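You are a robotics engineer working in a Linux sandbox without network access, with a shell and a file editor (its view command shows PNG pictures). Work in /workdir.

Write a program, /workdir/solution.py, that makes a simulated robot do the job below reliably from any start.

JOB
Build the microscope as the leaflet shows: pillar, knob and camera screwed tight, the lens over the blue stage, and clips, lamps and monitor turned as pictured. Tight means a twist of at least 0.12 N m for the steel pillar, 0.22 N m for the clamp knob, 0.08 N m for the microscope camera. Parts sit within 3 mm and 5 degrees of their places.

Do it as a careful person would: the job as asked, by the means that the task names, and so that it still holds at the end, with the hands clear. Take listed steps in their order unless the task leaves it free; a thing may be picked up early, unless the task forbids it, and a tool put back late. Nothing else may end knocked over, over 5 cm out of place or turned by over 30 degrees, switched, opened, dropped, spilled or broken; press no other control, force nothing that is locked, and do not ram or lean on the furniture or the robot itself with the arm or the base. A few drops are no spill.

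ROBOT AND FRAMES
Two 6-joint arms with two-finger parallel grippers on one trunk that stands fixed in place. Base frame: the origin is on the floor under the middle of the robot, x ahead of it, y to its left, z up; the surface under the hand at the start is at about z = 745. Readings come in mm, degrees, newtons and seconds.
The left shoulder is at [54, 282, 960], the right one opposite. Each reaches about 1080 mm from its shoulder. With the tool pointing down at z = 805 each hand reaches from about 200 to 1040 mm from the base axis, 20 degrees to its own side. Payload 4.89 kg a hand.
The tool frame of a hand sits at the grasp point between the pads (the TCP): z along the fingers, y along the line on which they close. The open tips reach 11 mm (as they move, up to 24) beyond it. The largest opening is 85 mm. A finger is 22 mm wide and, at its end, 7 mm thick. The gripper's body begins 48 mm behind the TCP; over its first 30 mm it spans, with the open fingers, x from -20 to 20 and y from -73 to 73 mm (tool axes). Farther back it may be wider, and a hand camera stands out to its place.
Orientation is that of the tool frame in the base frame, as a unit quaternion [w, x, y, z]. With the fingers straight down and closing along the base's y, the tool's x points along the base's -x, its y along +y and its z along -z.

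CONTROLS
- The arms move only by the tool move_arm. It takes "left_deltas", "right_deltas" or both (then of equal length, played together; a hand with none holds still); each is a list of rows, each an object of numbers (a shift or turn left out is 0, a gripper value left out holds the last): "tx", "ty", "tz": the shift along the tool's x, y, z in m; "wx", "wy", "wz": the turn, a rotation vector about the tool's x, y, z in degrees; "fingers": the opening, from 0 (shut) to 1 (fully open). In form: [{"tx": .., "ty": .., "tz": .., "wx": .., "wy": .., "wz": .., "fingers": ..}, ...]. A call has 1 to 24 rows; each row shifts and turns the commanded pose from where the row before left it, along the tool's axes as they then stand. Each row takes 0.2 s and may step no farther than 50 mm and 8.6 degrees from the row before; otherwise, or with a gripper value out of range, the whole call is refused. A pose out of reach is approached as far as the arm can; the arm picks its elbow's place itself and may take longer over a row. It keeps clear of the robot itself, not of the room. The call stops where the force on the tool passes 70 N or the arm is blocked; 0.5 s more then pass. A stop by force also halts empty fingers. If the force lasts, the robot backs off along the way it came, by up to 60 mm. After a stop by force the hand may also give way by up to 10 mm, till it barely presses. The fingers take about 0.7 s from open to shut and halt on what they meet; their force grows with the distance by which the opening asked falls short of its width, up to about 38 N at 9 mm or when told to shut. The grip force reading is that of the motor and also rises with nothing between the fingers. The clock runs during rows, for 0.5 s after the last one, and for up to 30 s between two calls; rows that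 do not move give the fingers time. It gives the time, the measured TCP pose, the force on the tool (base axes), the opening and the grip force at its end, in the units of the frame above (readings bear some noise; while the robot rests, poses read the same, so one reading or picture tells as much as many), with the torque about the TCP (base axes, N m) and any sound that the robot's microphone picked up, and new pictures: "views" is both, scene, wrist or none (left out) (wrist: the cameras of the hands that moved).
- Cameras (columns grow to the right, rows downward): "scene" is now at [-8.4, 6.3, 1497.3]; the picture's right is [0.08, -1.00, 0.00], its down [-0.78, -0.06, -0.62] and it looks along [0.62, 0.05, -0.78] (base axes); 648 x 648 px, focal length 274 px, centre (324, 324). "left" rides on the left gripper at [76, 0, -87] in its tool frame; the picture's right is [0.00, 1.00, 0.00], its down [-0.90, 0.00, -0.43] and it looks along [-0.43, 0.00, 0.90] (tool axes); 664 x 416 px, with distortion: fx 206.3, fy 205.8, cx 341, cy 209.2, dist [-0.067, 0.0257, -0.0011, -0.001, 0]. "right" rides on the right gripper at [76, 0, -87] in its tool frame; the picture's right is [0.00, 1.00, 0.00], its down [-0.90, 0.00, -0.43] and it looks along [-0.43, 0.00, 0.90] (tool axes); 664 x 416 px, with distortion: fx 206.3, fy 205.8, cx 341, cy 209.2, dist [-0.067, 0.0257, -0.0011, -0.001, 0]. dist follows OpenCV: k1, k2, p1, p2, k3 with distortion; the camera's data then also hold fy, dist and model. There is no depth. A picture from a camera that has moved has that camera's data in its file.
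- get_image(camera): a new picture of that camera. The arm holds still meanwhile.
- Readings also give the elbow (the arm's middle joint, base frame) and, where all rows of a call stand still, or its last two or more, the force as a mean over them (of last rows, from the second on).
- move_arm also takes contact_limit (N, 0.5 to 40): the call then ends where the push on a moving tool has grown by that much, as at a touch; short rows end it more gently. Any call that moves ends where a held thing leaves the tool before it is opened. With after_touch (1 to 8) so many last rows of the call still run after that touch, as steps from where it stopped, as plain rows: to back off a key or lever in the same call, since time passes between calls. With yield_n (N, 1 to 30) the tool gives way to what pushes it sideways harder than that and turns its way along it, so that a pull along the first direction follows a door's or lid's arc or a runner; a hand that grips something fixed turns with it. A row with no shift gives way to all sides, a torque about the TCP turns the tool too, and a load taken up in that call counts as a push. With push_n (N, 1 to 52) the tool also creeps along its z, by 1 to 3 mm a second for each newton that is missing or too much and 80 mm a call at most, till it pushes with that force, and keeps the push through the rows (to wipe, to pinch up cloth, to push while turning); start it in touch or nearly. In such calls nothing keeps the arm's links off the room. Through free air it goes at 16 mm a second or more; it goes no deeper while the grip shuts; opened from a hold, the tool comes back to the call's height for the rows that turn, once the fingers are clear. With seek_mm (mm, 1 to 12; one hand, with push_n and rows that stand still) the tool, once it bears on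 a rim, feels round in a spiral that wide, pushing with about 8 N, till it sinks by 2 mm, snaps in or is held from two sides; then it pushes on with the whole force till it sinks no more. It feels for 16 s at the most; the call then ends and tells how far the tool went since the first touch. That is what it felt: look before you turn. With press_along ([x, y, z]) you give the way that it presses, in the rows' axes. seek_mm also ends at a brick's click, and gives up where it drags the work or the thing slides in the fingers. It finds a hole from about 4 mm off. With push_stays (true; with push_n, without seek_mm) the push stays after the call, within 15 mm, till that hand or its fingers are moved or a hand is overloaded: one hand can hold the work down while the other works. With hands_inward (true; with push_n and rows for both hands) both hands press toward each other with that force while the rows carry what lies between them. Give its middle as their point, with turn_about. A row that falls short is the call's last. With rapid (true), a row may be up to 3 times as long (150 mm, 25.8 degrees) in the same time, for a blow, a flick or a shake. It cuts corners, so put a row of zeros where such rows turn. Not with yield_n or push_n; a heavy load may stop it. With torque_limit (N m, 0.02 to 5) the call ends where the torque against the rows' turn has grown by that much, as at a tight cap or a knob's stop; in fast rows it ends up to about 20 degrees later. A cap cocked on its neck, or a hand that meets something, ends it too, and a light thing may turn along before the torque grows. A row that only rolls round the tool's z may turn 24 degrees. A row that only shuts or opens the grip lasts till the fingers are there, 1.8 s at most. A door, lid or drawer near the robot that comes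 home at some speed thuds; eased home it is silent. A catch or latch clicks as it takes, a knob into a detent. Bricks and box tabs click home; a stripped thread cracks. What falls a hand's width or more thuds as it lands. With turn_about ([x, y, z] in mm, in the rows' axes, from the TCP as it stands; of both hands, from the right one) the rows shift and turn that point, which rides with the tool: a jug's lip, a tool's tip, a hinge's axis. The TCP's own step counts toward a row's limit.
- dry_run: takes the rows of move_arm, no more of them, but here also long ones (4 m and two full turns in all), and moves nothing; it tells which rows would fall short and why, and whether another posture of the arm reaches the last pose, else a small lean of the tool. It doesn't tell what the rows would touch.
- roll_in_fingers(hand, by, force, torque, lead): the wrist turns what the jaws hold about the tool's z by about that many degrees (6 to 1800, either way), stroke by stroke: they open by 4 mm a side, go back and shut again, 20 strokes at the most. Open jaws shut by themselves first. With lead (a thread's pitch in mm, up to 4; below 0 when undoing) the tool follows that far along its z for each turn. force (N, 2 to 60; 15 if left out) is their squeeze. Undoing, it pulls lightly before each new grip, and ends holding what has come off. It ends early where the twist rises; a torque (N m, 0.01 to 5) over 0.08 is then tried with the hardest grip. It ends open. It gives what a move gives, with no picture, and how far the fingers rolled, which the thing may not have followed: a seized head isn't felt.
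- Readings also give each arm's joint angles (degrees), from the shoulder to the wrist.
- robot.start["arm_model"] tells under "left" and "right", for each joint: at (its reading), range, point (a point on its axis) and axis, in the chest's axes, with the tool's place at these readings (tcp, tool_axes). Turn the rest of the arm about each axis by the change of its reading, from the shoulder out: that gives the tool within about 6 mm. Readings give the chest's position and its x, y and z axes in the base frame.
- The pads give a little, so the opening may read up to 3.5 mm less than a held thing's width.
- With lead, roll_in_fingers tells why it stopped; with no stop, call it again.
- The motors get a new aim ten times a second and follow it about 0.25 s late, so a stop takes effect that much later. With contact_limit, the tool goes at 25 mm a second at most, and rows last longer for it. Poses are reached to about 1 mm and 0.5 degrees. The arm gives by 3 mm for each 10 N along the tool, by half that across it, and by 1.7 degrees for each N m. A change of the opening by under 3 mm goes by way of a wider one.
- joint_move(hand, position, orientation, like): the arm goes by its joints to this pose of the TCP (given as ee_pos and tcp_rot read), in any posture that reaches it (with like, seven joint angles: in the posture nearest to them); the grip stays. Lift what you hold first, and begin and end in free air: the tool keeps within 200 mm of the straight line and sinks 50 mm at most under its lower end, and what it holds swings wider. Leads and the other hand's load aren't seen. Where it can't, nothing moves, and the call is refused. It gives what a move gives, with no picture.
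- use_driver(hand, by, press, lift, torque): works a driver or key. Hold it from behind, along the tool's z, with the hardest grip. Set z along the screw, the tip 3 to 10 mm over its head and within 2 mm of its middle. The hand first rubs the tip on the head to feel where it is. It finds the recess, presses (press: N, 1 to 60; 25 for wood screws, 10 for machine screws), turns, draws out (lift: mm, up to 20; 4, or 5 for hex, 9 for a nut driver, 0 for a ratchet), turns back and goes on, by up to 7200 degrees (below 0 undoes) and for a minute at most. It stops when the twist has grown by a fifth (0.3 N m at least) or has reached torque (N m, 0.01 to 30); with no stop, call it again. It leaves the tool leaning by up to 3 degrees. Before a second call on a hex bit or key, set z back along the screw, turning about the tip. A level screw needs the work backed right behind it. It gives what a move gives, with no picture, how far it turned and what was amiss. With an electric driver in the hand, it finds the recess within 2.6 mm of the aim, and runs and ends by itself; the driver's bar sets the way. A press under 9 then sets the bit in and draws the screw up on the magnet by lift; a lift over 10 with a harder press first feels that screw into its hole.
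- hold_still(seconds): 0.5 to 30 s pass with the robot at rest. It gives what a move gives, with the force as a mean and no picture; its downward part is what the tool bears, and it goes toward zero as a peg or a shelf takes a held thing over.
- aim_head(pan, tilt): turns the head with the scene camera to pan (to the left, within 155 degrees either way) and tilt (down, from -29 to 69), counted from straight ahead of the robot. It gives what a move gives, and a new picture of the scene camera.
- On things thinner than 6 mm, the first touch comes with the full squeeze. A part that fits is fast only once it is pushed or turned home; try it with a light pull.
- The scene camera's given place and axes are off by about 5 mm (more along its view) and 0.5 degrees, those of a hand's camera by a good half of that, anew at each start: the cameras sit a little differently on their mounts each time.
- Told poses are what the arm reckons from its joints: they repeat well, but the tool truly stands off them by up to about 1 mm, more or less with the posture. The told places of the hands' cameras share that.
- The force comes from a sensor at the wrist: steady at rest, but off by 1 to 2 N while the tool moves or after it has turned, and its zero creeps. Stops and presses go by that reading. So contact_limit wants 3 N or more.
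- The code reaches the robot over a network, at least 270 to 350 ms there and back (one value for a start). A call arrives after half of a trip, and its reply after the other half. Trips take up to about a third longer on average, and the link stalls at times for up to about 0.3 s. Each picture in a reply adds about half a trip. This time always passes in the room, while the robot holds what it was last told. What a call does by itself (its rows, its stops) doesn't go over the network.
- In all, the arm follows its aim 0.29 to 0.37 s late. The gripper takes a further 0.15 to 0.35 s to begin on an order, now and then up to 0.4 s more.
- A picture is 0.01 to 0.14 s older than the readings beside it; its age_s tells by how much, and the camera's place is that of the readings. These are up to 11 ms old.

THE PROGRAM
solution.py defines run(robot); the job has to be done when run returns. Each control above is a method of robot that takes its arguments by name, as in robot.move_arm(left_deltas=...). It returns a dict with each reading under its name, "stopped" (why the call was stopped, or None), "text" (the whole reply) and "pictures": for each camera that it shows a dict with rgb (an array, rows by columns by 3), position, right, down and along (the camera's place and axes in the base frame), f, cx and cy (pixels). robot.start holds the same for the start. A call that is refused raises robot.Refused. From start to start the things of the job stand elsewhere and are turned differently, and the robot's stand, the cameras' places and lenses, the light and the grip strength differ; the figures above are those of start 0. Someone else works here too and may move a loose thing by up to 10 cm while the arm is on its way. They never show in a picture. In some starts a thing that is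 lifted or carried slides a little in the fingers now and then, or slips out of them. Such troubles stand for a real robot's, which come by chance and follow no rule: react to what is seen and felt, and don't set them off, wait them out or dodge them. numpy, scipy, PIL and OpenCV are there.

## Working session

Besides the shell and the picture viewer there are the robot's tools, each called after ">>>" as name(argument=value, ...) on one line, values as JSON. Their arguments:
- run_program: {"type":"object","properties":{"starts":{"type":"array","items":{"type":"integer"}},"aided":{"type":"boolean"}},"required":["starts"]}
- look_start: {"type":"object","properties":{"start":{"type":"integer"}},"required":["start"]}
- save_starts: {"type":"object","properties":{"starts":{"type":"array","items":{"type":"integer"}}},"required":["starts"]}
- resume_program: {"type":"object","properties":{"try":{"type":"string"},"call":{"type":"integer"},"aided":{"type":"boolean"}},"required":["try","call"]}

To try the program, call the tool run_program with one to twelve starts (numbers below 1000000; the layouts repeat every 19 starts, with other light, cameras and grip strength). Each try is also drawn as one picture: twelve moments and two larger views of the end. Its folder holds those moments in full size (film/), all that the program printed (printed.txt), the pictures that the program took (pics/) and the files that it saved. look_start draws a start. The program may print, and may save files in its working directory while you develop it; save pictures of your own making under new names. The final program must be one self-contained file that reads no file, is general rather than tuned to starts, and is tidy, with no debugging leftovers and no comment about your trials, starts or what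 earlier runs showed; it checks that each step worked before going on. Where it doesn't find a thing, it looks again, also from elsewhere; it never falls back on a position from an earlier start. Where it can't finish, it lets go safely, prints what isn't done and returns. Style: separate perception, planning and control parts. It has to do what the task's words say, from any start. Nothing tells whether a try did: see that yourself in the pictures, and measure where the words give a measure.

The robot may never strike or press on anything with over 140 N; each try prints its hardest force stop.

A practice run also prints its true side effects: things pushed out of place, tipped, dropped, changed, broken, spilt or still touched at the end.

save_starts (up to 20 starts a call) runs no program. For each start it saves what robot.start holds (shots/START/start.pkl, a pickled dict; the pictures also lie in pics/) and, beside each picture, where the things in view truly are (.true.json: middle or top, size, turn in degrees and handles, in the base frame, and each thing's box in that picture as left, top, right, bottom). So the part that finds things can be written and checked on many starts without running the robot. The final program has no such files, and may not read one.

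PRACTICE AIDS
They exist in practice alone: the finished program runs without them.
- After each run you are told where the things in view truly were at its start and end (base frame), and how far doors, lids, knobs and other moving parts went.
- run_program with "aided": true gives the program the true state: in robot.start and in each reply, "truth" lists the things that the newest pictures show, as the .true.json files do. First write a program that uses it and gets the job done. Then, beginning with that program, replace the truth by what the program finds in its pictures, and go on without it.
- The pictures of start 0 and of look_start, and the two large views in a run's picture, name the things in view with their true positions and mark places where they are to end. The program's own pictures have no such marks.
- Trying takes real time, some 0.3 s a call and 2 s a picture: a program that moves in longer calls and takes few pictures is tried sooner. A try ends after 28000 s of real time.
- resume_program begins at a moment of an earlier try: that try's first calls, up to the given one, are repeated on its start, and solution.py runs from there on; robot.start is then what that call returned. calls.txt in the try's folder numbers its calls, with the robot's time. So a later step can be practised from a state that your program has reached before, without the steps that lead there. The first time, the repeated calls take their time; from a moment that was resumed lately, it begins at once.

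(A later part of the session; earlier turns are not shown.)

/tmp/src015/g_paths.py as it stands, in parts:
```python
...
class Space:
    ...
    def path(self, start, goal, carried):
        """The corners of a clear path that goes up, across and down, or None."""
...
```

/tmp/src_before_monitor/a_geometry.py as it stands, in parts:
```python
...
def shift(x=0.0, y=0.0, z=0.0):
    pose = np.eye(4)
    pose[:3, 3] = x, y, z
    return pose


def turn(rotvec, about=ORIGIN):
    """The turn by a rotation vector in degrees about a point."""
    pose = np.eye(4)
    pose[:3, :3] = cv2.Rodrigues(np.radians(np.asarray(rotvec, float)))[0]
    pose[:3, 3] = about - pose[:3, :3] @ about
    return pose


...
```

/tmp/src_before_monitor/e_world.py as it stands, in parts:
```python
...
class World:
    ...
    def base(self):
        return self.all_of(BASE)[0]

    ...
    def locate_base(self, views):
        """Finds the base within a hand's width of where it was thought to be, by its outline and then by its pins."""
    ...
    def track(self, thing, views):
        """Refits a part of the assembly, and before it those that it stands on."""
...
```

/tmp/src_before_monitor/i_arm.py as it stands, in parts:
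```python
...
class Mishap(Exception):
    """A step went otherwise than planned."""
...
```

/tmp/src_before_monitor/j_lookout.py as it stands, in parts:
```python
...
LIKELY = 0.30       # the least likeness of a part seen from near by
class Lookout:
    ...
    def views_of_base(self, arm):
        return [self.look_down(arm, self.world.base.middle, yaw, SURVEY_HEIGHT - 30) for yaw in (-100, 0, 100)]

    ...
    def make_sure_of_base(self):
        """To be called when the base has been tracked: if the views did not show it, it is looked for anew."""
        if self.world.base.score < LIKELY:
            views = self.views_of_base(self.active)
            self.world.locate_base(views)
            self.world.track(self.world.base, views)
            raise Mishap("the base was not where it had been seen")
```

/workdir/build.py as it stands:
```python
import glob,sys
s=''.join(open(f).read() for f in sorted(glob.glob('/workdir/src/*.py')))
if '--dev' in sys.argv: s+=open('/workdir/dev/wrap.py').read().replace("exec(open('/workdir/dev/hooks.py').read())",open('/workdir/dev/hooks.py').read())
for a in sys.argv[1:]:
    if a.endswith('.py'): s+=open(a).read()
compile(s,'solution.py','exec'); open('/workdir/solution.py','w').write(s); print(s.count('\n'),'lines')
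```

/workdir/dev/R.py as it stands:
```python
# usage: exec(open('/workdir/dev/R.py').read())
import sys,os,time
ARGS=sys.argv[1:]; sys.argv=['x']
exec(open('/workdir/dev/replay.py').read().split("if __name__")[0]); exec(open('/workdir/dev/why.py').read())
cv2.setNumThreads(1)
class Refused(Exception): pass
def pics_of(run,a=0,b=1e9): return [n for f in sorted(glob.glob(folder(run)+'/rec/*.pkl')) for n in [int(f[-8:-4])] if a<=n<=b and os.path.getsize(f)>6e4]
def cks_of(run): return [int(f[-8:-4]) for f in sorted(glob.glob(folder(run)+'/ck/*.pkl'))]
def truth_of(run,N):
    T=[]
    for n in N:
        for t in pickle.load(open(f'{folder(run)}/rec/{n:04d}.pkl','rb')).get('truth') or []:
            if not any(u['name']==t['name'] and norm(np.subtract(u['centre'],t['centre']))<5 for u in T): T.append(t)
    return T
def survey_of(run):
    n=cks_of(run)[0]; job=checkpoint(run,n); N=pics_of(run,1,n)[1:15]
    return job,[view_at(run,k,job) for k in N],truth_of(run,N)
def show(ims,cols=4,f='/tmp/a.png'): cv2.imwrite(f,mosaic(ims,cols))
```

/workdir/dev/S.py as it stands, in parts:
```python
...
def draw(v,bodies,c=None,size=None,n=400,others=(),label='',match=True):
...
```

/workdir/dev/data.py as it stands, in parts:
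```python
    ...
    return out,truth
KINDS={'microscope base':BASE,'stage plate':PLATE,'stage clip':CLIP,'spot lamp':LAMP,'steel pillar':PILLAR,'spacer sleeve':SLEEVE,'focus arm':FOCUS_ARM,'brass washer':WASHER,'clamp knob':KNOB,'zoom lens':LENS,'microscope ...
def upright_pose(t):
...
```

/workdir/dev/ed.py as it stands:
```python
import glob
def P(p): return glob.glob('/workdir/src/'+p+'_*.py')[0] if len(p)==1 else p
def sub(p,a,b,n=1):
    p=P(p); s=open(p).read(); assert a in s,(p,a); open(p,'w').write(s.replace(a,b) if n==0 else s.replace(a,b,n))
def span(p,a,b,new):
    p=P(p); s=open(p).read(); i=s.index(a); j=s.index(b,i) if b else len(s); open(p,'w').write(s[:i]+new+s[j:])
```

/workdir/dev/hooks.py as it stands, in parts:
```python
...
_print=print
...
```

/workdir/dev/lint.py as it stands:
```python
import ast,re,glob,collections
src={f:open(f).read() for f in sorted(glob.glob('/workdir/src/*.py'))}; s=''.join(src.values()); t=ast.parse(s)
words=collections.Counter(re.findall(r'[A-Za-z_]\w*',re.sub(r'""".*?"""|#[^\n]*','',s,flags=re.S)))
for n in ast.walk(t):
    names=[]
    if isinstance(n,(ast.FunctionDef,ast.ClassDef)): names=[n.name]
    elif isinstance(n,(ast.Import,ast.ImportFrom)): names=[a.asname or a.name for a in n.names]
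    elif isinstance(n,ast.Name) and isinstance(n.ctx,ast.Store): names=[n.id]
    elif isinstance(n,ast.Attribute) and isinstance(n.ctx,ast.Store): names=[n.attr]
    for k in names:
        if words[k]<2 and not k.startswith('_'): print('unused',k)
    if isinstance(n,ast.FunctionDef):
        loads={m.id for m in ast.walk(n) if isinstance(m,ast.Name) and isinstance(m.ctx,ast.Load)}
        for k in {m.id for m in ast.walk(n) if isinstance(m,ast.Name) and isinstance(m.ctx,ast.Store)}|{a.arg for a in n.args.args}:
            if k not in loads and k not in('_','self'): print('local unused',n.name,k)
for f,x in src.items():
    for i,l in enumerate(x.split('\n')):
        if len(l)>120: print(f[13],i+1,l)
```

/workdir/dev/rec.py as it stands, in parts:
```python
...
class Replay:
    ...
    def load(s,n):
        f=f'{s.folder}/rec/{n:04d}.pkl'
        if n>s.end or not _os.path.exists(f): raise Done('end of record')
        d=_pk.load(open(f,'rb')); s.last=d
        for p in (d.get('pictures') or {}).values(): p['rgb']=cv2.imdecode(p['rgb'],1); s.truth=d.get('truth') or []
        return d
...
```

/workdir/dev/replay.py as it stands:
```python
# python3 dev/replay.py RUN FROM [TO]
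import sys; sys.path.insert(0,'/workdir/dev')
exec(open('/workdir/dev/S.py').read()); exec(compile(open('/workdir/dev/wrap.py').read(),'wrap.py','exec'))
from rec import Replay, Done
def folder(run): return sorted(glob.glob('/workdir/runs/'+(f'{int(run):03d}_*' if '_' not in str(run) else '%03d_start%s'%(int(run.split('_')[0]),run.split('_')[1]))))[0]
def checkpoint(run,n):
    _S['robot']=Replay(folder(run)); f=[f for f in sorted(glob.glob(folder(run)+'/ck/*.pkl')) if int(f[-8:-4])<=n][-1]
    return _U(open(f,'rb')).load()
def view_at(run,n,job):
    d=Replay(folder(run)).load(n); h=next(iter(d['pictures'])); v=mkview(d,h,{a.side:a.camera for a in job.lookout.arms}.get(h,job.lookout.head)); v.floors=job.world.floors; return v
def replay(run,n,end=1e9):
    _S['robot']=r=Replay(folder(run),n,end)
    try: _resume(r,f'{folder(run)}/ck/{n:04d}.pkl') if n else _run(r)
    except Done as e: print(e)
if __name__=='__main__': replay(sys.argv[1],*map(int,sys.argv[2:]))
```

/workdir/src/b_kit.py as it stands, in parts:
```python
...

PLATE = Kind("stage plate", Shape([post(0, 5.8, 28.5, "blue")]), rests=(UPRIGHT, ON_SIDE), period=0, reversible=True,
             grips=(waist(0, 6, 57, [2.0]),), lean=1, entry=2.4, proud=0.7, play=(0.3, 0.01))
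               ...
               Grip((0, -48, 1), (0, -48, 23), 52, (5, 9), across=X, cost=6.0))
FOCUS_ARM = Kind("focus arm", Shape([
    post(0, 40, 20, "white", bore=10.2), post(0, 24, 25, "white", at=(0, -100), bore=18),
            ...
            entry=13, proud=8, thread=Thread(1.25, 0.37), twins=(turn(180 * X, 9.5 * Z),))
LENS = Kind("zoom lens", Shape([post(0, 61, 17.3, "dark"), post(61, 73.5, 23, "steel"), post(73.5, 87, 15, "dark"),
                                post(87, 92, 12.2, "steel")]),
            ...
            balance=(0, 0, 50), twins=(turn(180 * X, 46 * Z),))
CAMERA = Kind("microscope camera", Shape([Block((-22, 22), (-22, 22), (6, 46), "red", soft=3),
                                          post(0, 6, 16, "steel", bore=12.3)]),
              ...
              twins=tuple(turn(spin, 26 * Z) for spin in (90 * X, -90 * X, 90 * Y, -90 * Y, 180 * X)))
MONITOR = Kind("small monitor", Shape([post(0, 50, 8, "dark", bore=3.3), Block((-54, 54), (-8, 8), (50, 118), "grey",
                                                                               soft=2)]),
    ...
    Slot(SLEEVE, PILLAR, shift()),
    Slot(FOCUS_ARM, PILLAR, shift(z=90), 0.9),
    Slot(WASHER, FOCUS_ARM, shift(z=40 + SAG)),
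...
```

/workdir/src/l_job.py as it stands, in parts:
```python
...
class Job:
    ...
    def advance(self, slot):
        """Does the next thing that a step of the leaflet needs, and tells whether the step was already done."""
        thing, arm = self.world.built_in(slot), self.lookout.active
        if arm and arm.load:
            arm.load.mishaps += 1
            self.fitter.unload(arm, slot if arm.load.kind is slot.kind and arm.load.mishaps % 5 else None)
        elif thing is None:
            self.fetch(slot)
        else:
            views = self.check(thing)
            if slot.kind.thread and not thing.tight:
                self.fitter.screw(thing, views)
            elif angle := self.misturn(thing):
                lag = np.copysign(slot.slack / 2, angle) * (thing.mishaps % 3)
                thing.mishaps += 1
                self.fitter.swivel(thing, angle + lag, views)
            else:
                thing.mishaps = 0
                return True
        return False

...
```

```bash
cd /workdir; cat src/j_*.py; cat > dev/lensoff.py <<'EOF'
exec(open('/workdir/dev/R.py').read())
for d in sorted(glob.glob('/workdir/runs/02*')):
    last={}
    for f in sorted(glob.glob(d+'/rec/*.pkl'))[-60:]:
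        for t in pickle.load(open(f,'rb')).get('truth') or []: last[t['name']]=t
    try:
        b=last['microscope base']; R=turn(-b['yaw']*Z)[:3,:3]
        _print(d[-12:],R@np.subtract(last['zoom lens']['centre'],last['stage plate']['centre']),R@np.subtract(last['microscope camera']['centre'],last['stage plate']['centre']),R@np.subtract(last['small monitor']['centre'],last['stage plate']['centre'])-(78.5,100,0),round(last['focus arm']['yaw']-b['yaw'],1))
    except KeyError as e: _print(d,e)
EOF
OMP_NUM_THREADS=1 python3 dev/lensoff.py
```

```text
# ======================================================================================
# Control: moving about and looking
# ======================================================================================

REST_HEIGHT, SURVEY_HEIGHT = TABLE_HEIGHT + 300, TABLE_HEIGHT + 215
LIKELY = 0.30       # the least likeness of a part seen from near by


class Lookout:
    """Moves the arms about the table, one at a time, and keeps the world up to date with what their cameras see."""

    def __init__(self, robot):
        self.robot, self.head = robot, Camera()
        self.arms = [Arm(robot, side) for side in ("left", "right")]
        self.world = World(View(robot.start["pictures"]["scene"], self.head))
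        self.head_place = np.array(robot.start["pictures"]["scene"]["position"])
        self.active = None

    def table_place(self, arm, ahead, outward):
        x, y, _ = self.world.table.pose[:3, 3]
        return max(x + ahead, 380), y + outward * np.sign(arm.kinematics.foot[1])

    def rest_pose(self, arm):
        return pointing_down((*self.table_place(arm, -150, 390), REST_HEIGHT))

    def arm_cost(self, arm, place):
        return side_cost(self.world, arm, place) + 0.3 * (arm is not self.active)

    def arm_for(self, place):
        return min(self.arms, key=lambda arm: self.arm_cost(arm, place) - 9 * bool(arm.load))

    def space(self, arm, without=None):
        """The free space for an arm while the other one rests."""
        bodies = [thing for thing in self.world.things if thing not in (arm.load, without)]
        bodies += [Body(other.hand.shape, self.rest_pose(other)) for other in self.arms if other is not arm]
        return Space(arm.kinematics, self.world.table, bodies)

    def use(self, arm):
        """Sends the arm that was at work to its rest, unless it is this one."""
        if self.active not in (arm, None):
            self.go(self.active, [self.rest_pose(self.active)])
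        self.active = arm

    def go(self, arm, goals):
        """Takes the tool to the first of the goals to which there is a clear path that the arm can follow."""
        self.use(arm)
        space = self.space(arm)
        paths, unchecked = itertools.tee(corners for goal in itertools.islice(goals, 8)
                                         for corners in itertools.islice(space.paths(arm.aimed, goal, arm.carried), 5))
        corners = next(itertools.chain(filter(arm.can_reach, paths), unchecked), None)
        if not corners:
            raise Mishap("there is no clear path")
        arm.haven = None
        arm.travel(corners)
        arm.haven = corners[-1]

    def look(self, arm):
        view = arm.picture(self.world.floors)
        if arm.load:
            view.load = arm.load.at(arm.load.pose)
        return view

    def look_down(self, arm, place, yaw, height=SURVEY_HEIGHT):
        """A view from above a place, higher up if the assembly or the load is tall."""
        top = max(thing.skin()[:, 2].max() for thing in self.world.assembly)
        pose = pointing_down((*place[:2], max(height, top + 40 + arm.carried[:, 2].max())), yaw)
        self.go(arm, [shift(-0.5 * rise, 0, rise) @ pose for rise in range(0, 160, 30)])
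        return self.look(arm)

    def sweep(self, arm, yaw=0.0):
        """Views of the arm's half of the table, from the outside in."""
        places = (-160, 390), (70, 390), (70, 130), (-160, 130)
        return [self.look_down(arm, self.table_place(arm, *place), yaw) for place in places]

    def views_of_base(self, arm):
        return [self.look_down(arm, self.world.base.middle, yaw, SURVEY_HEIGHT - 30) for yaw in (-100, 0, 100)]

    def overview(self):
        self.use(None)
        sight = self.world.table.pose[:3, 3] - self.head_place
        reply = self.robot.aim_head(pan=heading(sight), tilt=angle_between(sight, Z) - 90)
        return View(reply["pictures"]["scene"], self.head)

    def wake(self):
        for arm in self.arms:
            arm.travel([shift(z=max(0, REST_HEIGHT - arm.pose[2, 3])) @ arm.pose, self.rest_pose(arm)])

    def survey(self):
        """Finds everything on the table. The first survey also learns how the hands' cameras sit."""
        world, views = self.world, []
        world.read_overview(self.overview())
        for arm in self.arms[::-1]:
            own = self.sweep(arm) + self.views_of_base(arm)
            if not views:
                world.locate_base(own[-3:])
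            if arm.camera.table_colour is None:
                learn_table_colour(own)
                if not views:
                    calibrate(own[-4:], world.base)
                    world.locate_base(own[-3:])
                seen_at = calibrate(own[-4:], world.base)
                if not views:
                    world.base.pose = shift(z=TABLE_HEIGHT - seen_at[2, 3]) @ seen_at
                arm.camera.bias = shift(*(world.base.pose - seen_at)[:3, 3])
            world.track(world.base, own[-3:])
            views += own
        for thing in [world.table] + world.all_of(LEAFLET, *HOLDERS):
            world.sharpen(thing, views)
        self.search(views)

    def views_of(self, thing, count):
        """Close views of a thing from different sides."""
        arm, views = self.arm_for(thing.middle), []
        for _ in range(count):
            eyes = [view.eye for view in views]
            self.go(arm, viewpoints(self.space(arm), arm.carried, thing, self.world.screens(thing), eyes, arm.aimed))
            views.append(self.look(arm))
        return views

    def examine(self, thing):
        """Looks closely at a loose part and refits it. Gives the views."""
        views = self.views_of(thing, 2)
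        self.world.recognise(thing, views)
        return views

    def take_stock(self, views, refuted):
        """Finds missing parts in the views and checks the doubtful ones from near by; those views are added."""
        for _ in range(3):
            count = len(refuted)
            for thing in self.world.take_stock(views, refuted):
                if thing.score < CERTAIN:
                    guess = replace(thing, score=0)
                    views += self.examine(thing)
                    if thing.score < LIKELY:
                        self.world.things.remove(thing)
                        refuted += [guess, thing]
            if len(refuted) == count:
                break

    def further_views(self, near):
        """Sets of new views: round a place, then all over the table and from other sides."""
        if near is not None:
            low, high = self.world.table_area()
            centre = np.clip(near[:2], low[:2] + 130, high[:2] - 130)
            yield [self.look_down(self.arm_for(near), centre, yaw) for yaw in (-80, 80)]
        for yaw in (0, 70, -70)[near is None:]:
            for arm in sorted(self.arms, key=lambda arm: arm is not self.active):
                yield self.sweep(arm, yaw)

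    def search(self, views, near=None, refuted=()):
        """Looks for the missing parts till all are found. In the end, the best of the doubtful finds have to do."""
        world, refuted, more = self.world, list(refuted), self.further_views(near)
        for new in itertools.chain([[]] * (near is None and bool(views)), more):
            views = list(views)[-14:] + new
            self.take_stock(views, refuted)
            if not world.missing():
                return
        for thing in sorted(refuted, key=lambda thing: -thing.score):
            if thing.score > POSSIBLE and thing.kind in world.missing():
                world.things.append(thing)

    def lose(self, things, views=(), refuted=()):
        """Forgets where these parts were and searches for them."""
        self.world.things = [thing for thing in self.world.things if thing not in things]
        self.search(views, things[0].middle, refuted)

    def make_sure_of_base(self):
        """To be called when the base has been tracked: if the views did not show it, it is looked for anew."""
        if self.world.base.score < LIKELY:
            views = self.views_of_base(self.active)
            self.world.locate_base(views)
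            self.world.track(self.world.base, views)
            raise Mishap("the base was not where it had been seen")
/020_start59 [  0.2   1.  103. ] [  0.2   1.  168. ] [  0.2   0.9 168. ] 0.0
/020_start60 [ -2.   -0.1 103. ] [ -2.   -0.1 167. ] [  0.1  -1.2 168. ] -1.0
/020_start63 [-273.   -88.9   34. ] [-325.8    2.4   11. ] [ 221.4 -272.4   47. ] 0.0
/020_start77 [ -1.1   0.9 103. ] [ -1.   -0.1 167. ] [ -0.8  -0.9 168. ] -1.0
/020_start81 [  1.    0.1 103. ] [  1.    0.1 168. ] [ -0.1   0.3 168. ] 0.0
/020_start84 [  0.   0. 103.] [  0.   0. 168.] [  0.5  -0.2 168. ] 0.0
/020_start92 [ -2.   -0.1 103. ] [ -2.   -0.1 167. ] [  0.1  -0.2 168. ] -1.0
/020_start94 [ -1.7   1.1 103. ] [ -1.7   1.1 167. ] [ -1.4  -0.  168. ] 0.0
021_start103 [202.6 -52.1  24. ] [239.5  74.4  11. ] [-335.8   71.    47. ] 0.0
/021_start61 [ -0.9   0.5 103. ] [ -0.9   0.5 167. ] [ -1.3   0.1 168. ] 0.0
/021_start64 [ -0.2   1.  103. ] [ -0.2   1.  167. ] [ -0.1  -0.2 168. ] 0.0
/021_start67 [  0.   1. 103.] [  0.   1. 167.] [ -0.5   1.  168. ] 0.0
/021_start70 [ -2.2  -0.2 103. ] [ -1.3  -0.6 168. ] [  0.2  -1.3 168. ] -1.0
/021_start72 [  0.   0. 103.] [  0.   0. 167.] [  0.4  -1.5 168. ] 0.0
/021_start74 [ -1.   1. 103.] [ -1.   1. 168.] [ -1.2   0.4 168. ] 0.0
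/021_start82 [ -2.    0.3 103. ] [ -1.    0.1 168. ] [ -0.8   0.2 168. ] 0.0
/022_start97 [484.  -32.7  35. ] [ 483.4 -195.7    2. ] [16.4 84.4 48. ] 0.0
023_start113 [ -0.8   0.6 103. ] [ -0.8   0.6 168. ] [ -1.4  -0.  168. ] 0.0
/023_start76 [  0.1   1.  103. ] [  0.1   1.  168. ] [ -0.4   0.6 168. ] 0.0
/023_start78 [ -1.9   0.4 103. ] [ -1.9   0.4 168. ] [ -1.4  -1.8 168. ] -1.0
/023_start79 [ -2.1   1.9 103. ] [ -2.    0.9 167. ] [-515.2   27.8  -14. ] -1.0
/023_start85 [ -1.   -0.1 103. ] [ -1.   -0.1 167. ] [ -0.6   0.2 168. ] 0.0
/023_start87 [  0.7   1.2 103. ] [  1.    0.3 168. ] [ -0.2   0.5 168. ] 0.0
/023_start88 [ -1.  -0. 103.] [ -1.  -0. 168.] [ -1.2  -0.6 168. ] 0.0
/023_start90 [  2.    0.2 103. ] [  2.    0.2 167. ] [  0.9   0.4 168. ] 0.0
/024_start79 [ -2.1   1.9 103. ] [ -2.    0.9 167. ] [  0.1  -1.2 168. ] -1.0
```

```bash
cd /workdir; for d in runs/02[0134]_*; do echo -n "${d:5} "; grep "seated  focus arm\|swivel\|== " $d/trace.txt | awk '/== /{cur=$3" "$4; if(cur=="clamp knob"&&!k){printf "K ";k=1}; if(cur=="microscope camera"&&!c){printf "C ";c=1}; if(cur=="small monitor"&&!m){printf "M ";m=1}} /seated/{gsub(/\]/,""); printf "%s ",$NF} /swivel/{if(cur=="focus arm")printf "SW(%s) ",$3}'; echo; done
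```

```text
020_start59 0.2 K -1.6 0.1 C 0.5 M 0.6 0.6 
020_start60 0.2 K -0.6 C -0.4 M -0.4 
020_start63 0.1 
020_start77 0. K -2.1 -0.4 C -0.8 M -0.5 -0.5 -0.5 
020_start81 -0.6 K -3.6 -0.5 C -1.4 -0.1 M 0. 0.1 
020_start84 -0.1 K -2. -0.2 C -0.9 -0.2 M -2.5 -0.7 -2.7 -0.4 -2.5 -0.9 0.4 
020_start92 -1.3 SW(1.3) -0.6 K -4.1 -0.2 C -0.5 M -0.4 -0.5 
020_start94 -0.3 K -2. -0. C -1.8 0.1 M -0. -0. 
021_start103 0.2 
021_start61 0.1 K -2. -0.3 C -1.5 -0.3 M -0.2 
021_start64 0.1 K -1.2 -0.3 C -1.7 -0.1 M -0.1 -0.1 
021_start67 0.5 K -1.2 -0.3 C -2.1 0. M -0.1 -0.1 
021_start70 -0.2 K -0.5 C -1.5 -0.8 M -0.9 -0.9 
021_start72 -0.4 K -1.2 0.1 C -0.2 M -0.6 -0.7 
021_start74 -6.2 SW(6.2) -0. K -2. -0.3 C -1.9 -0.5 M -0.4 -0.4 
021_start82 0.3 K -1.6 -0.7 C -1. -0.5 M -0.5 -0.6 
023_start113 0.5 K -3.1 -0.1 C -2.6 0.1 M -0. -0.1 
023_start76 -0.1 K -3.2 -0.2 C -0.8 M -1.1 0.2 0.1 
023_start78 -0.8 K -0.7 C -0.8 M -0.6 -0.6 
023_start79 0.4 K -2.4 -0.4 C -0.6 M 
023_start85 -0.1 K -1.5 -0.3 C -0.2 M -0.1 -0.1 
023_start87 -0.4 K -1.2 -0. C 0.8 M 1. 0.4 0.3 
023_start88 0. K 4. 0.3 C 0. M 0.1 
023_start90 0.3 K 0.9 0.2 C 0.4 M 0.6 0.6 
024_start79 M -0.8 
```

```bash
cd /workdir; grep "track\|!!\|in hand" runs/024_start79/trace.txt | cut -c1-150 | head -30; grep -B6 "base was not" runs/023_start85/trace.txt | cut -c1-150; grep -l "base was not" runs/*/trace.txt; cat > /tmp/t2.py <<'EOF'
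exec(open('/workdir/dev/R.py').read())
job=checkpoint('24_79',916); ims=[]
for n in (905,921,999):
    v=view_at('24_79',n,job); ims.append(draw(v,job.world.assembly))
job=checkpoint('23_85',[c for c in cks_of('23_85') if c<=226][-1])
for n in pics_of('23_85',212,220)[:1]:
    v=view_at('23_85',n,job); ims.append(draw(v,job.world.assembly))
show(ims,2)
EOF
OMP_NUM_THREADS=1 python3 /tmp/t2.py; grep -n "def agreement" -A26 src/c_fit.py
```

```text
 876   in hand 0.60 [-0.4 -0.1 -0.6 -0.5 0.2 0.3]
 905   in hand 0.58 [-1.5 0.2 0.9 -0.1 0.9 0.2]
 905   track focus arm 0.00 [-0. -0. 0. 0. 0. -0.]
 915   track base 0.75 [ 0.2 0.1 -0.4 -0. 0. -0. ]
 915 !! Mishap: the base was not where it had been seen.
 921   in hand 0.73 [-2. -0.1 1.3 -0.1 2.7 0. ]
 921   track focus arm 0.00 [-0. -0. -0. -0. -0. 0.]
 931   track base 0.74 [ 0.3 0.1 -0.2 -0. 0. -0. ]
 931 !! Mishap: the base was not where it had been seen.
 937   in hand 0.72 [-0. -0. -0. 0.2 -0.1 -0.1]
 937   track focus arm 0.00 [ 0. -0. -0. 0. -0. 0.]
 947   track base 0.74 [ 0.2 0.1 0.1 -0. 0. -0. ]
 947 !! Mishap: the base was not where it had been seen.
 953   in hand 0.71 [ 0. -0.1 0.1 -0.2 0.1 0.1]
 953   track focus arm 0.00 [ 0. 0. 0. 0. -0. 0.]
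 963   track base 0.74 [ 0.3 0.1 0. -0. 0. -0. ]
 963 !! Mishap: the base was not where it had been seen.
 970   in hand 0.57 [ 0. 0. 0.1 0.1 0.1 -0.1]
 999   in hand 0.62 [-2.3 -0.1 3.9 -0.8 1.8 1.5]
 999   track focus arm 0.43 [-0.1 0.5 -0.2 -0. -0. -0.1]
1001   in hand 0.58 [ 0.1 0.2 0.1 0.2 0. -0.4]
1001   track focus arm 0.47 [ 0. 0.1 -0.1 -0. 0. -0. ]
1065 !! END calls 1066 pictures 44 real 733 cpu 148 mem 257
 211 !! Mishap: the spot lamp slid in the fingers.
 212 ==  spot lamp cpu76
 212 UNLOAD
 216   in hand 0.54 [-0. 0.1 0. 0.1 0.1 0. ]
 216   track base 0.30 [ 0.2 -0.4 -0. 0. 0. 0. ]
 226   track base 0.72 [ 0.1 0. -0.2 -0. 0. -0. ]
 226 !! Mishap: the base was not where it had been seen.
runs/016_start54/trace.txt
runs/019_start62/trace.txt
runs/020_start84/trace.txt
runs/023_start85/trace.txt
runs/024_start79/trace.txt
147:def agreement(body, views, others=(), slack=1.2):
148-    """The share of a body's edges that the views show where they should be; less if they all lie at one end of it."""
149-    outlines = outlines_of(body, views, others)
150-    doubt = 0.04 * max((outline.whole for outline in outlines), default=1)
151-    found, total = np.zeros(2), np.zeros(2)
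152-    for outline in outlines:
153-        outline.match(2.0)
154-        counts, halves = outline.stretch * np.sqrt(outline.trust), body.shape.half_of(outline.local)
155-        found += np.bincount(halves, counts * outline.quality * np.exp(-(outline.miss / slack) ** 2), 2)
156-        total += np.bincount(halves, counts, 2)
157-    share = found.sum() / (total.sum() + 2 * doubt)
158-    return min(share, 1.5 * ((found + 3 * doubt * share) / (total + 3 * doubt)).min())
159-
160-
161-def twist(step):
162-    return shift(*step[:3]) @ turn(step[3:])
163-
164-
165-def motion_to_fit(bodies, views, play, others, axes, searches):
166-    """The motion that lays the edges of the bodies, moved as one, on those of the views.
167-
168-    `play` is how far they may plausibly shift along and turn about each axis, or else rows of such motions.
169-    """
170-    play = np.diag(play) if np.ndim(play) == 1 else play
171-    stiffness = np.linalg.inv(play.T @ play + 1e-6 * np.eye(6))
172-    moved, total = [Body(body.shape, body.pose) for body in bodies], np.zeros(6)
173-    for count, search in enumerate(np.repeat(searches, 2)):
```

View /tmp/a.png

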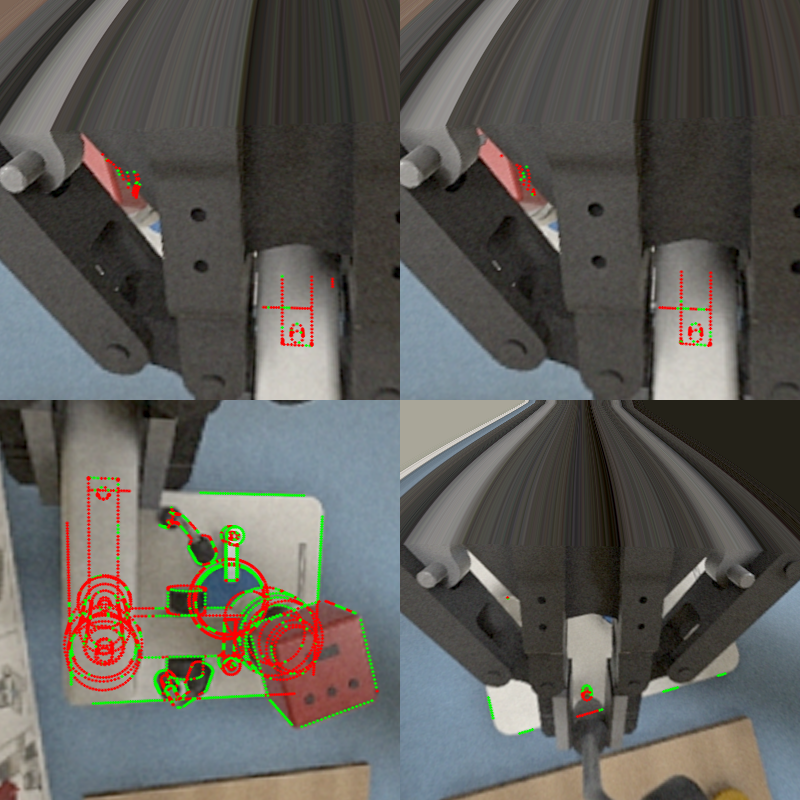

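```bash
cd /workdir; cat > /tmp/ed1.py <<'EOF'
import sys; sys.path.insert(0,'/workdir/dev')
from ed import *
span('j','    def make_sure_of_base(self):',None,'''    def make_sure_of_base(self):
        """To be called when the base has been tracked: if the views did not show it, it is looked for anew."""
        if self.world.base.score > LIKELY:
            self.base_just_found = False
        elif not self.base_just_found:
            views = self.views_of_base(self.active)
            self.world.locate_base(views)
            self.world.track(self.world.base, views)
            self.base_just_found = self.world.base.score > LIKELY
            raise Mishap("the base was not to be seen in its place")
''')
sub('j','''        self.active = None

    def table_place''','''        self.active = None
        self.base_just_found = False    # then it does not matter if a tilted hand hides it

    def table_place''')
sub('b','shift(z=90), 0.9)','shift(z=90), 0.7)')
sub('l','lag = np.copysign(slot.slack / 2, angle) * (thing.mishaps % 3)','lag = np.copysign(slot.slack, angle) * (0.3 + 0.4 * (thing.mishaps % 3))')
EOF
python3 /tmp/ed1.py; python3 build.py --dev; python3 dev/lint.py; for d in runs/02[0134]_*; do grep "seated\|swivel" $d/trace.txt | awk '/swivel/{s=$3;next} s&&/seated/{gsub(/\]/,""); printf "%s:%s>%s ",$4,s,$NF; s=0}'; done; cat dev/hooks.py | head -50 | cut -c1-220
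```

```text
2685 lines
unused run
lamp:31.4>3.1 lamp:-4.3>1.8 arm:1.6>0.1 lamp:43.5>-0.7 lamp:9.2>-0.6 lamp:54.6>1.1 arm:2.1>-0.4 lamp:-2.8>-0.9 lamp:43.7>0.5 lamp:-11.4>0.5 arm:3.6>-0.5 arm:1.4>-0.1 lamp:25.8>-0.6 lamp:15.0>2.3 arm:2.0>-0.2 arm:0.9>-0.2 lamp:-3.4>-1.3 arm:2.5>-0.7 lamp:2.6>3.4 lamp:-4.7>3.3 arm:2.7>-0.4 lamp:-2.5>0.3 arm:2.5>-0.9 arm:1.4>0.4 lamp:-6.9>-0.3 lamp:-9.4>0.8 arm:1.3>-0.6 arm:4.1>-0.2 lamp:59.1>0.5 arm:2.0>-0. arm:1.8>0.1 lamp:14.5>0.1 lamp:13.9>-0.8 arm:2.0>-0.3 arm:1.5>-0.3 lamp:58.1>0.1 arm:1.2>-0.3 arm:1.7>-0.1 lamp:-10.2>-1.2 arm:1.2>-0.3 arm:2.1>0. lamp:2.6>2.5 clip:4.8>3.4 clip:-4.6>-1.4 lamp:-36.4>-0.1 lamp:-79.2>-3.2 lamp:4.5>0.8 arm:1.5>-0.8 clip:-11.6>-0.1 lamp:29.8>0. arm:1.2>0.1 lamp:14.6>-0.4 lamp:18.7>2.9 lamp:-2.9>0.2 clip:2.9>-0.1 arm:6.2>-0. arm:2.0>-0.3 arm:1.9>-0.5 lamp:-14.8>0.8 lamp:-29.7>0.5 arm:1.6>-0.7 arm:1.0>-0.5 lamp:-3.2>-1.4 lamp:45.1>3.9 lamp:-5.1>-0.9 arm:3.1>-0.1 arm:2.6>0.1 lamp:11.6>0.4 arm:3.2>-0.2 arm:1.1>0.2 lamp:28.7>-0.2 arm:2.4>-0.4 lamp:73.7>1. arm:1.5>-0.3 lamp:-3.6>0.3 lamp:3.1>0.6 arm:1.2>-0. arm:-1.0>0.4 arm:-4.0>0.3 lamp:-21.9>0.5 clip:2.5>-0.1 arm:-0.9>0.2 _log=open('trace.txt','w') if _os.path.basename(_os.getcwd())!='workdir' else _sys.stdout
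_print=print
def _say(*a): _print('%4d'%(_S['robot'].n-1),*a,file=_log,flush=True)
_said=[]
def print(*a,**k):
    s=str(a[0])
    if _log is _sys.stdout or not s.startswith(('Mishap','Not done')) or s.startswith('Not done') and not _said: _print(*a,**k)
    if s.startswith('Not done'): _said.append(s)
    if _log is not _sys.stdout: _say('!!',*a)
def _plan(p): return 'none' if not p else '%s lean%.0f w%d costs %.1f %.1f %.1f open %d %d'%(p.arm.side,p.hold.lean,p.hold.width,p.hold.cost,p.take.cost,p.leave.cost,p.take.opening,p.leave.opening)
_hook(Job,'advance',lambda j,s,*a:(_ck(j,s),_say('== ',s.kind.name,'cpu%.0f'%_tm.process_time()) if not j.world.built_in(s) else None))
_hook(World,'take_stock',None,lambda m,r,w,*a:_say('stock',*[_tr(t)+';' for t in r if len(r)<5 or t.score<0.45],'missing',[k.name for k in w.missing()]))
_hook(None,'calibrate',None,lambda m,r,v,b:_say('calib',_d(np.eye(4),v[0].camera.offset),r[:3,3],'%.1f'%heading(r[:3,0])))
_hook(Lookout,'examine',lambda l,t,*a:t.pose,lambda m,r,l,t,*a:_say('examine',_tr(t)))
_hook(World,'confirm',lambda w,t,v:t.pose,lambda m,r,w,t,v:_say('confirm',_tr(t),_d(m,t.pose)))
_hook(World,'track',lambda w,t,v:t.pose,lambda m,r,w,t,v:_say('  track',t.kind.name,'%.2f'%t.score,_d(m,t.pose)) if _sys._getframe(2).f_code.co_name not in('track','track_seated') else None)
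_hook(World,'track_seated',None,lambda m,r,w,t,v:_say('seated',_tr(t),'off seat',_d(w.seat(t.slot),t.pose)))
_hook(None,'pose_in_hand',None,lambda m,r,l,g,v:_say('  in hand %.2f'%agreement(l.at(r),[v]),_d(l.pose,r,v.hand.pose@shift(z=10))))
_hook(Fitter,'workable',lambda *a:_tm.process_time(),lambda m,r,*a:_say('plan',_plan(r),'%.1fs'%(_tm.process_time()-m)))
_hook(Fitter,'lower',lambda f,arm,*a:arm.force,lambda m,r,f,arm,*a:_say('lowered %.1f'%r,'force',arm.force-m))
_hook(Fitter,'swivel',lambda f,t,a,*x:_say('swivel %.1f'%a))
_hook(Fitter,'set_down',lambda *a:_say('set down'))
_hook(Arm,'pinch',lambda a,w:a.force,lambda m,r,a,w:_say('pinch',w,a.opening,a.force-m))
_hook(Arm,'creep',lambda a,*x:a.force,lambda m,r,a,g,*x:None if r else _say('  touch %.1f short'%gap(a.pose,g)[0],a.force-m))
_hook(Arm,'seek',lambda a,*x:a.pose,lambda m,r,a,*x:_say('  SEEK',(a.pose-m)[:3,3]))
_hook(Arm,'roll',lambda a,*x:a.pose,lambda m,r,a,*x:_say('roll',r,_S['robot'].last.get('fingers rolled'),(a.pose-m)[:3,3]))
_hook(Arm,'press_and_twist',lambda a,f:a.torque[2],lambda m,r,a,f:_say('twist %.2f push %.0f'%(r-m,f)))
_hook(Job,'complete',lambda j,s,*a:setattr(j,'_n',getattr(j,'_n',0)+1))
_hook(Lookout,'survey',lambda l:_say('SURVEY'))
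_hook(Fitter,'unload',lambda *a:_say('UNLOAD'))
_hook(Fitter,'make_room',lambda *a:_say('MAKE ROOM'))
_seen=[]
def _events(m,r,arm,*a):
    T=getattr(_S['robot'],'truth',[])
    if arm.load: _S['held']=(arm.load.kind.name,_S['robot'].pics)
    for t in T:
        same=[u for u in _seen if u['name']==t['name']]
        if any(norm(np.subtract(u['centre'],t['centre']))<2.5 and abs(wrap(u['yaw']-t['yaw']))<(3 if t['name'][-3:] in('ase','arm','lip','amp','ard','tor') else 999) for u in same): continue
        free=[u for u in same if not any(v['name']==u['name'] and v is not t and norm(np.subtract(u['centre'],v['centre']))<2.5 for v in T)]
        if len(same)<(2 if t['name'][-4:] in ('clip','lamp') else 1) or not free: _seen.append(t); continue
        u=min(free,key=lambda u:norm(np.subtract(u['centre'],t['centre']))); _seen.remove(u); _seen.append(t)
        h=_S.get('held',('?',0))
        if not (h[0]==t['name'] and _S['robot'].pics-h[1]<3): _say('  MOVED',t['name'],np.subtract(t['centre'],u['centre']),'yaw',wrap(t['yaw']-u['yaw']),'tilt',u['tilt'],t['tilt'])
_hook(Arm,'picture',None,_events)
```

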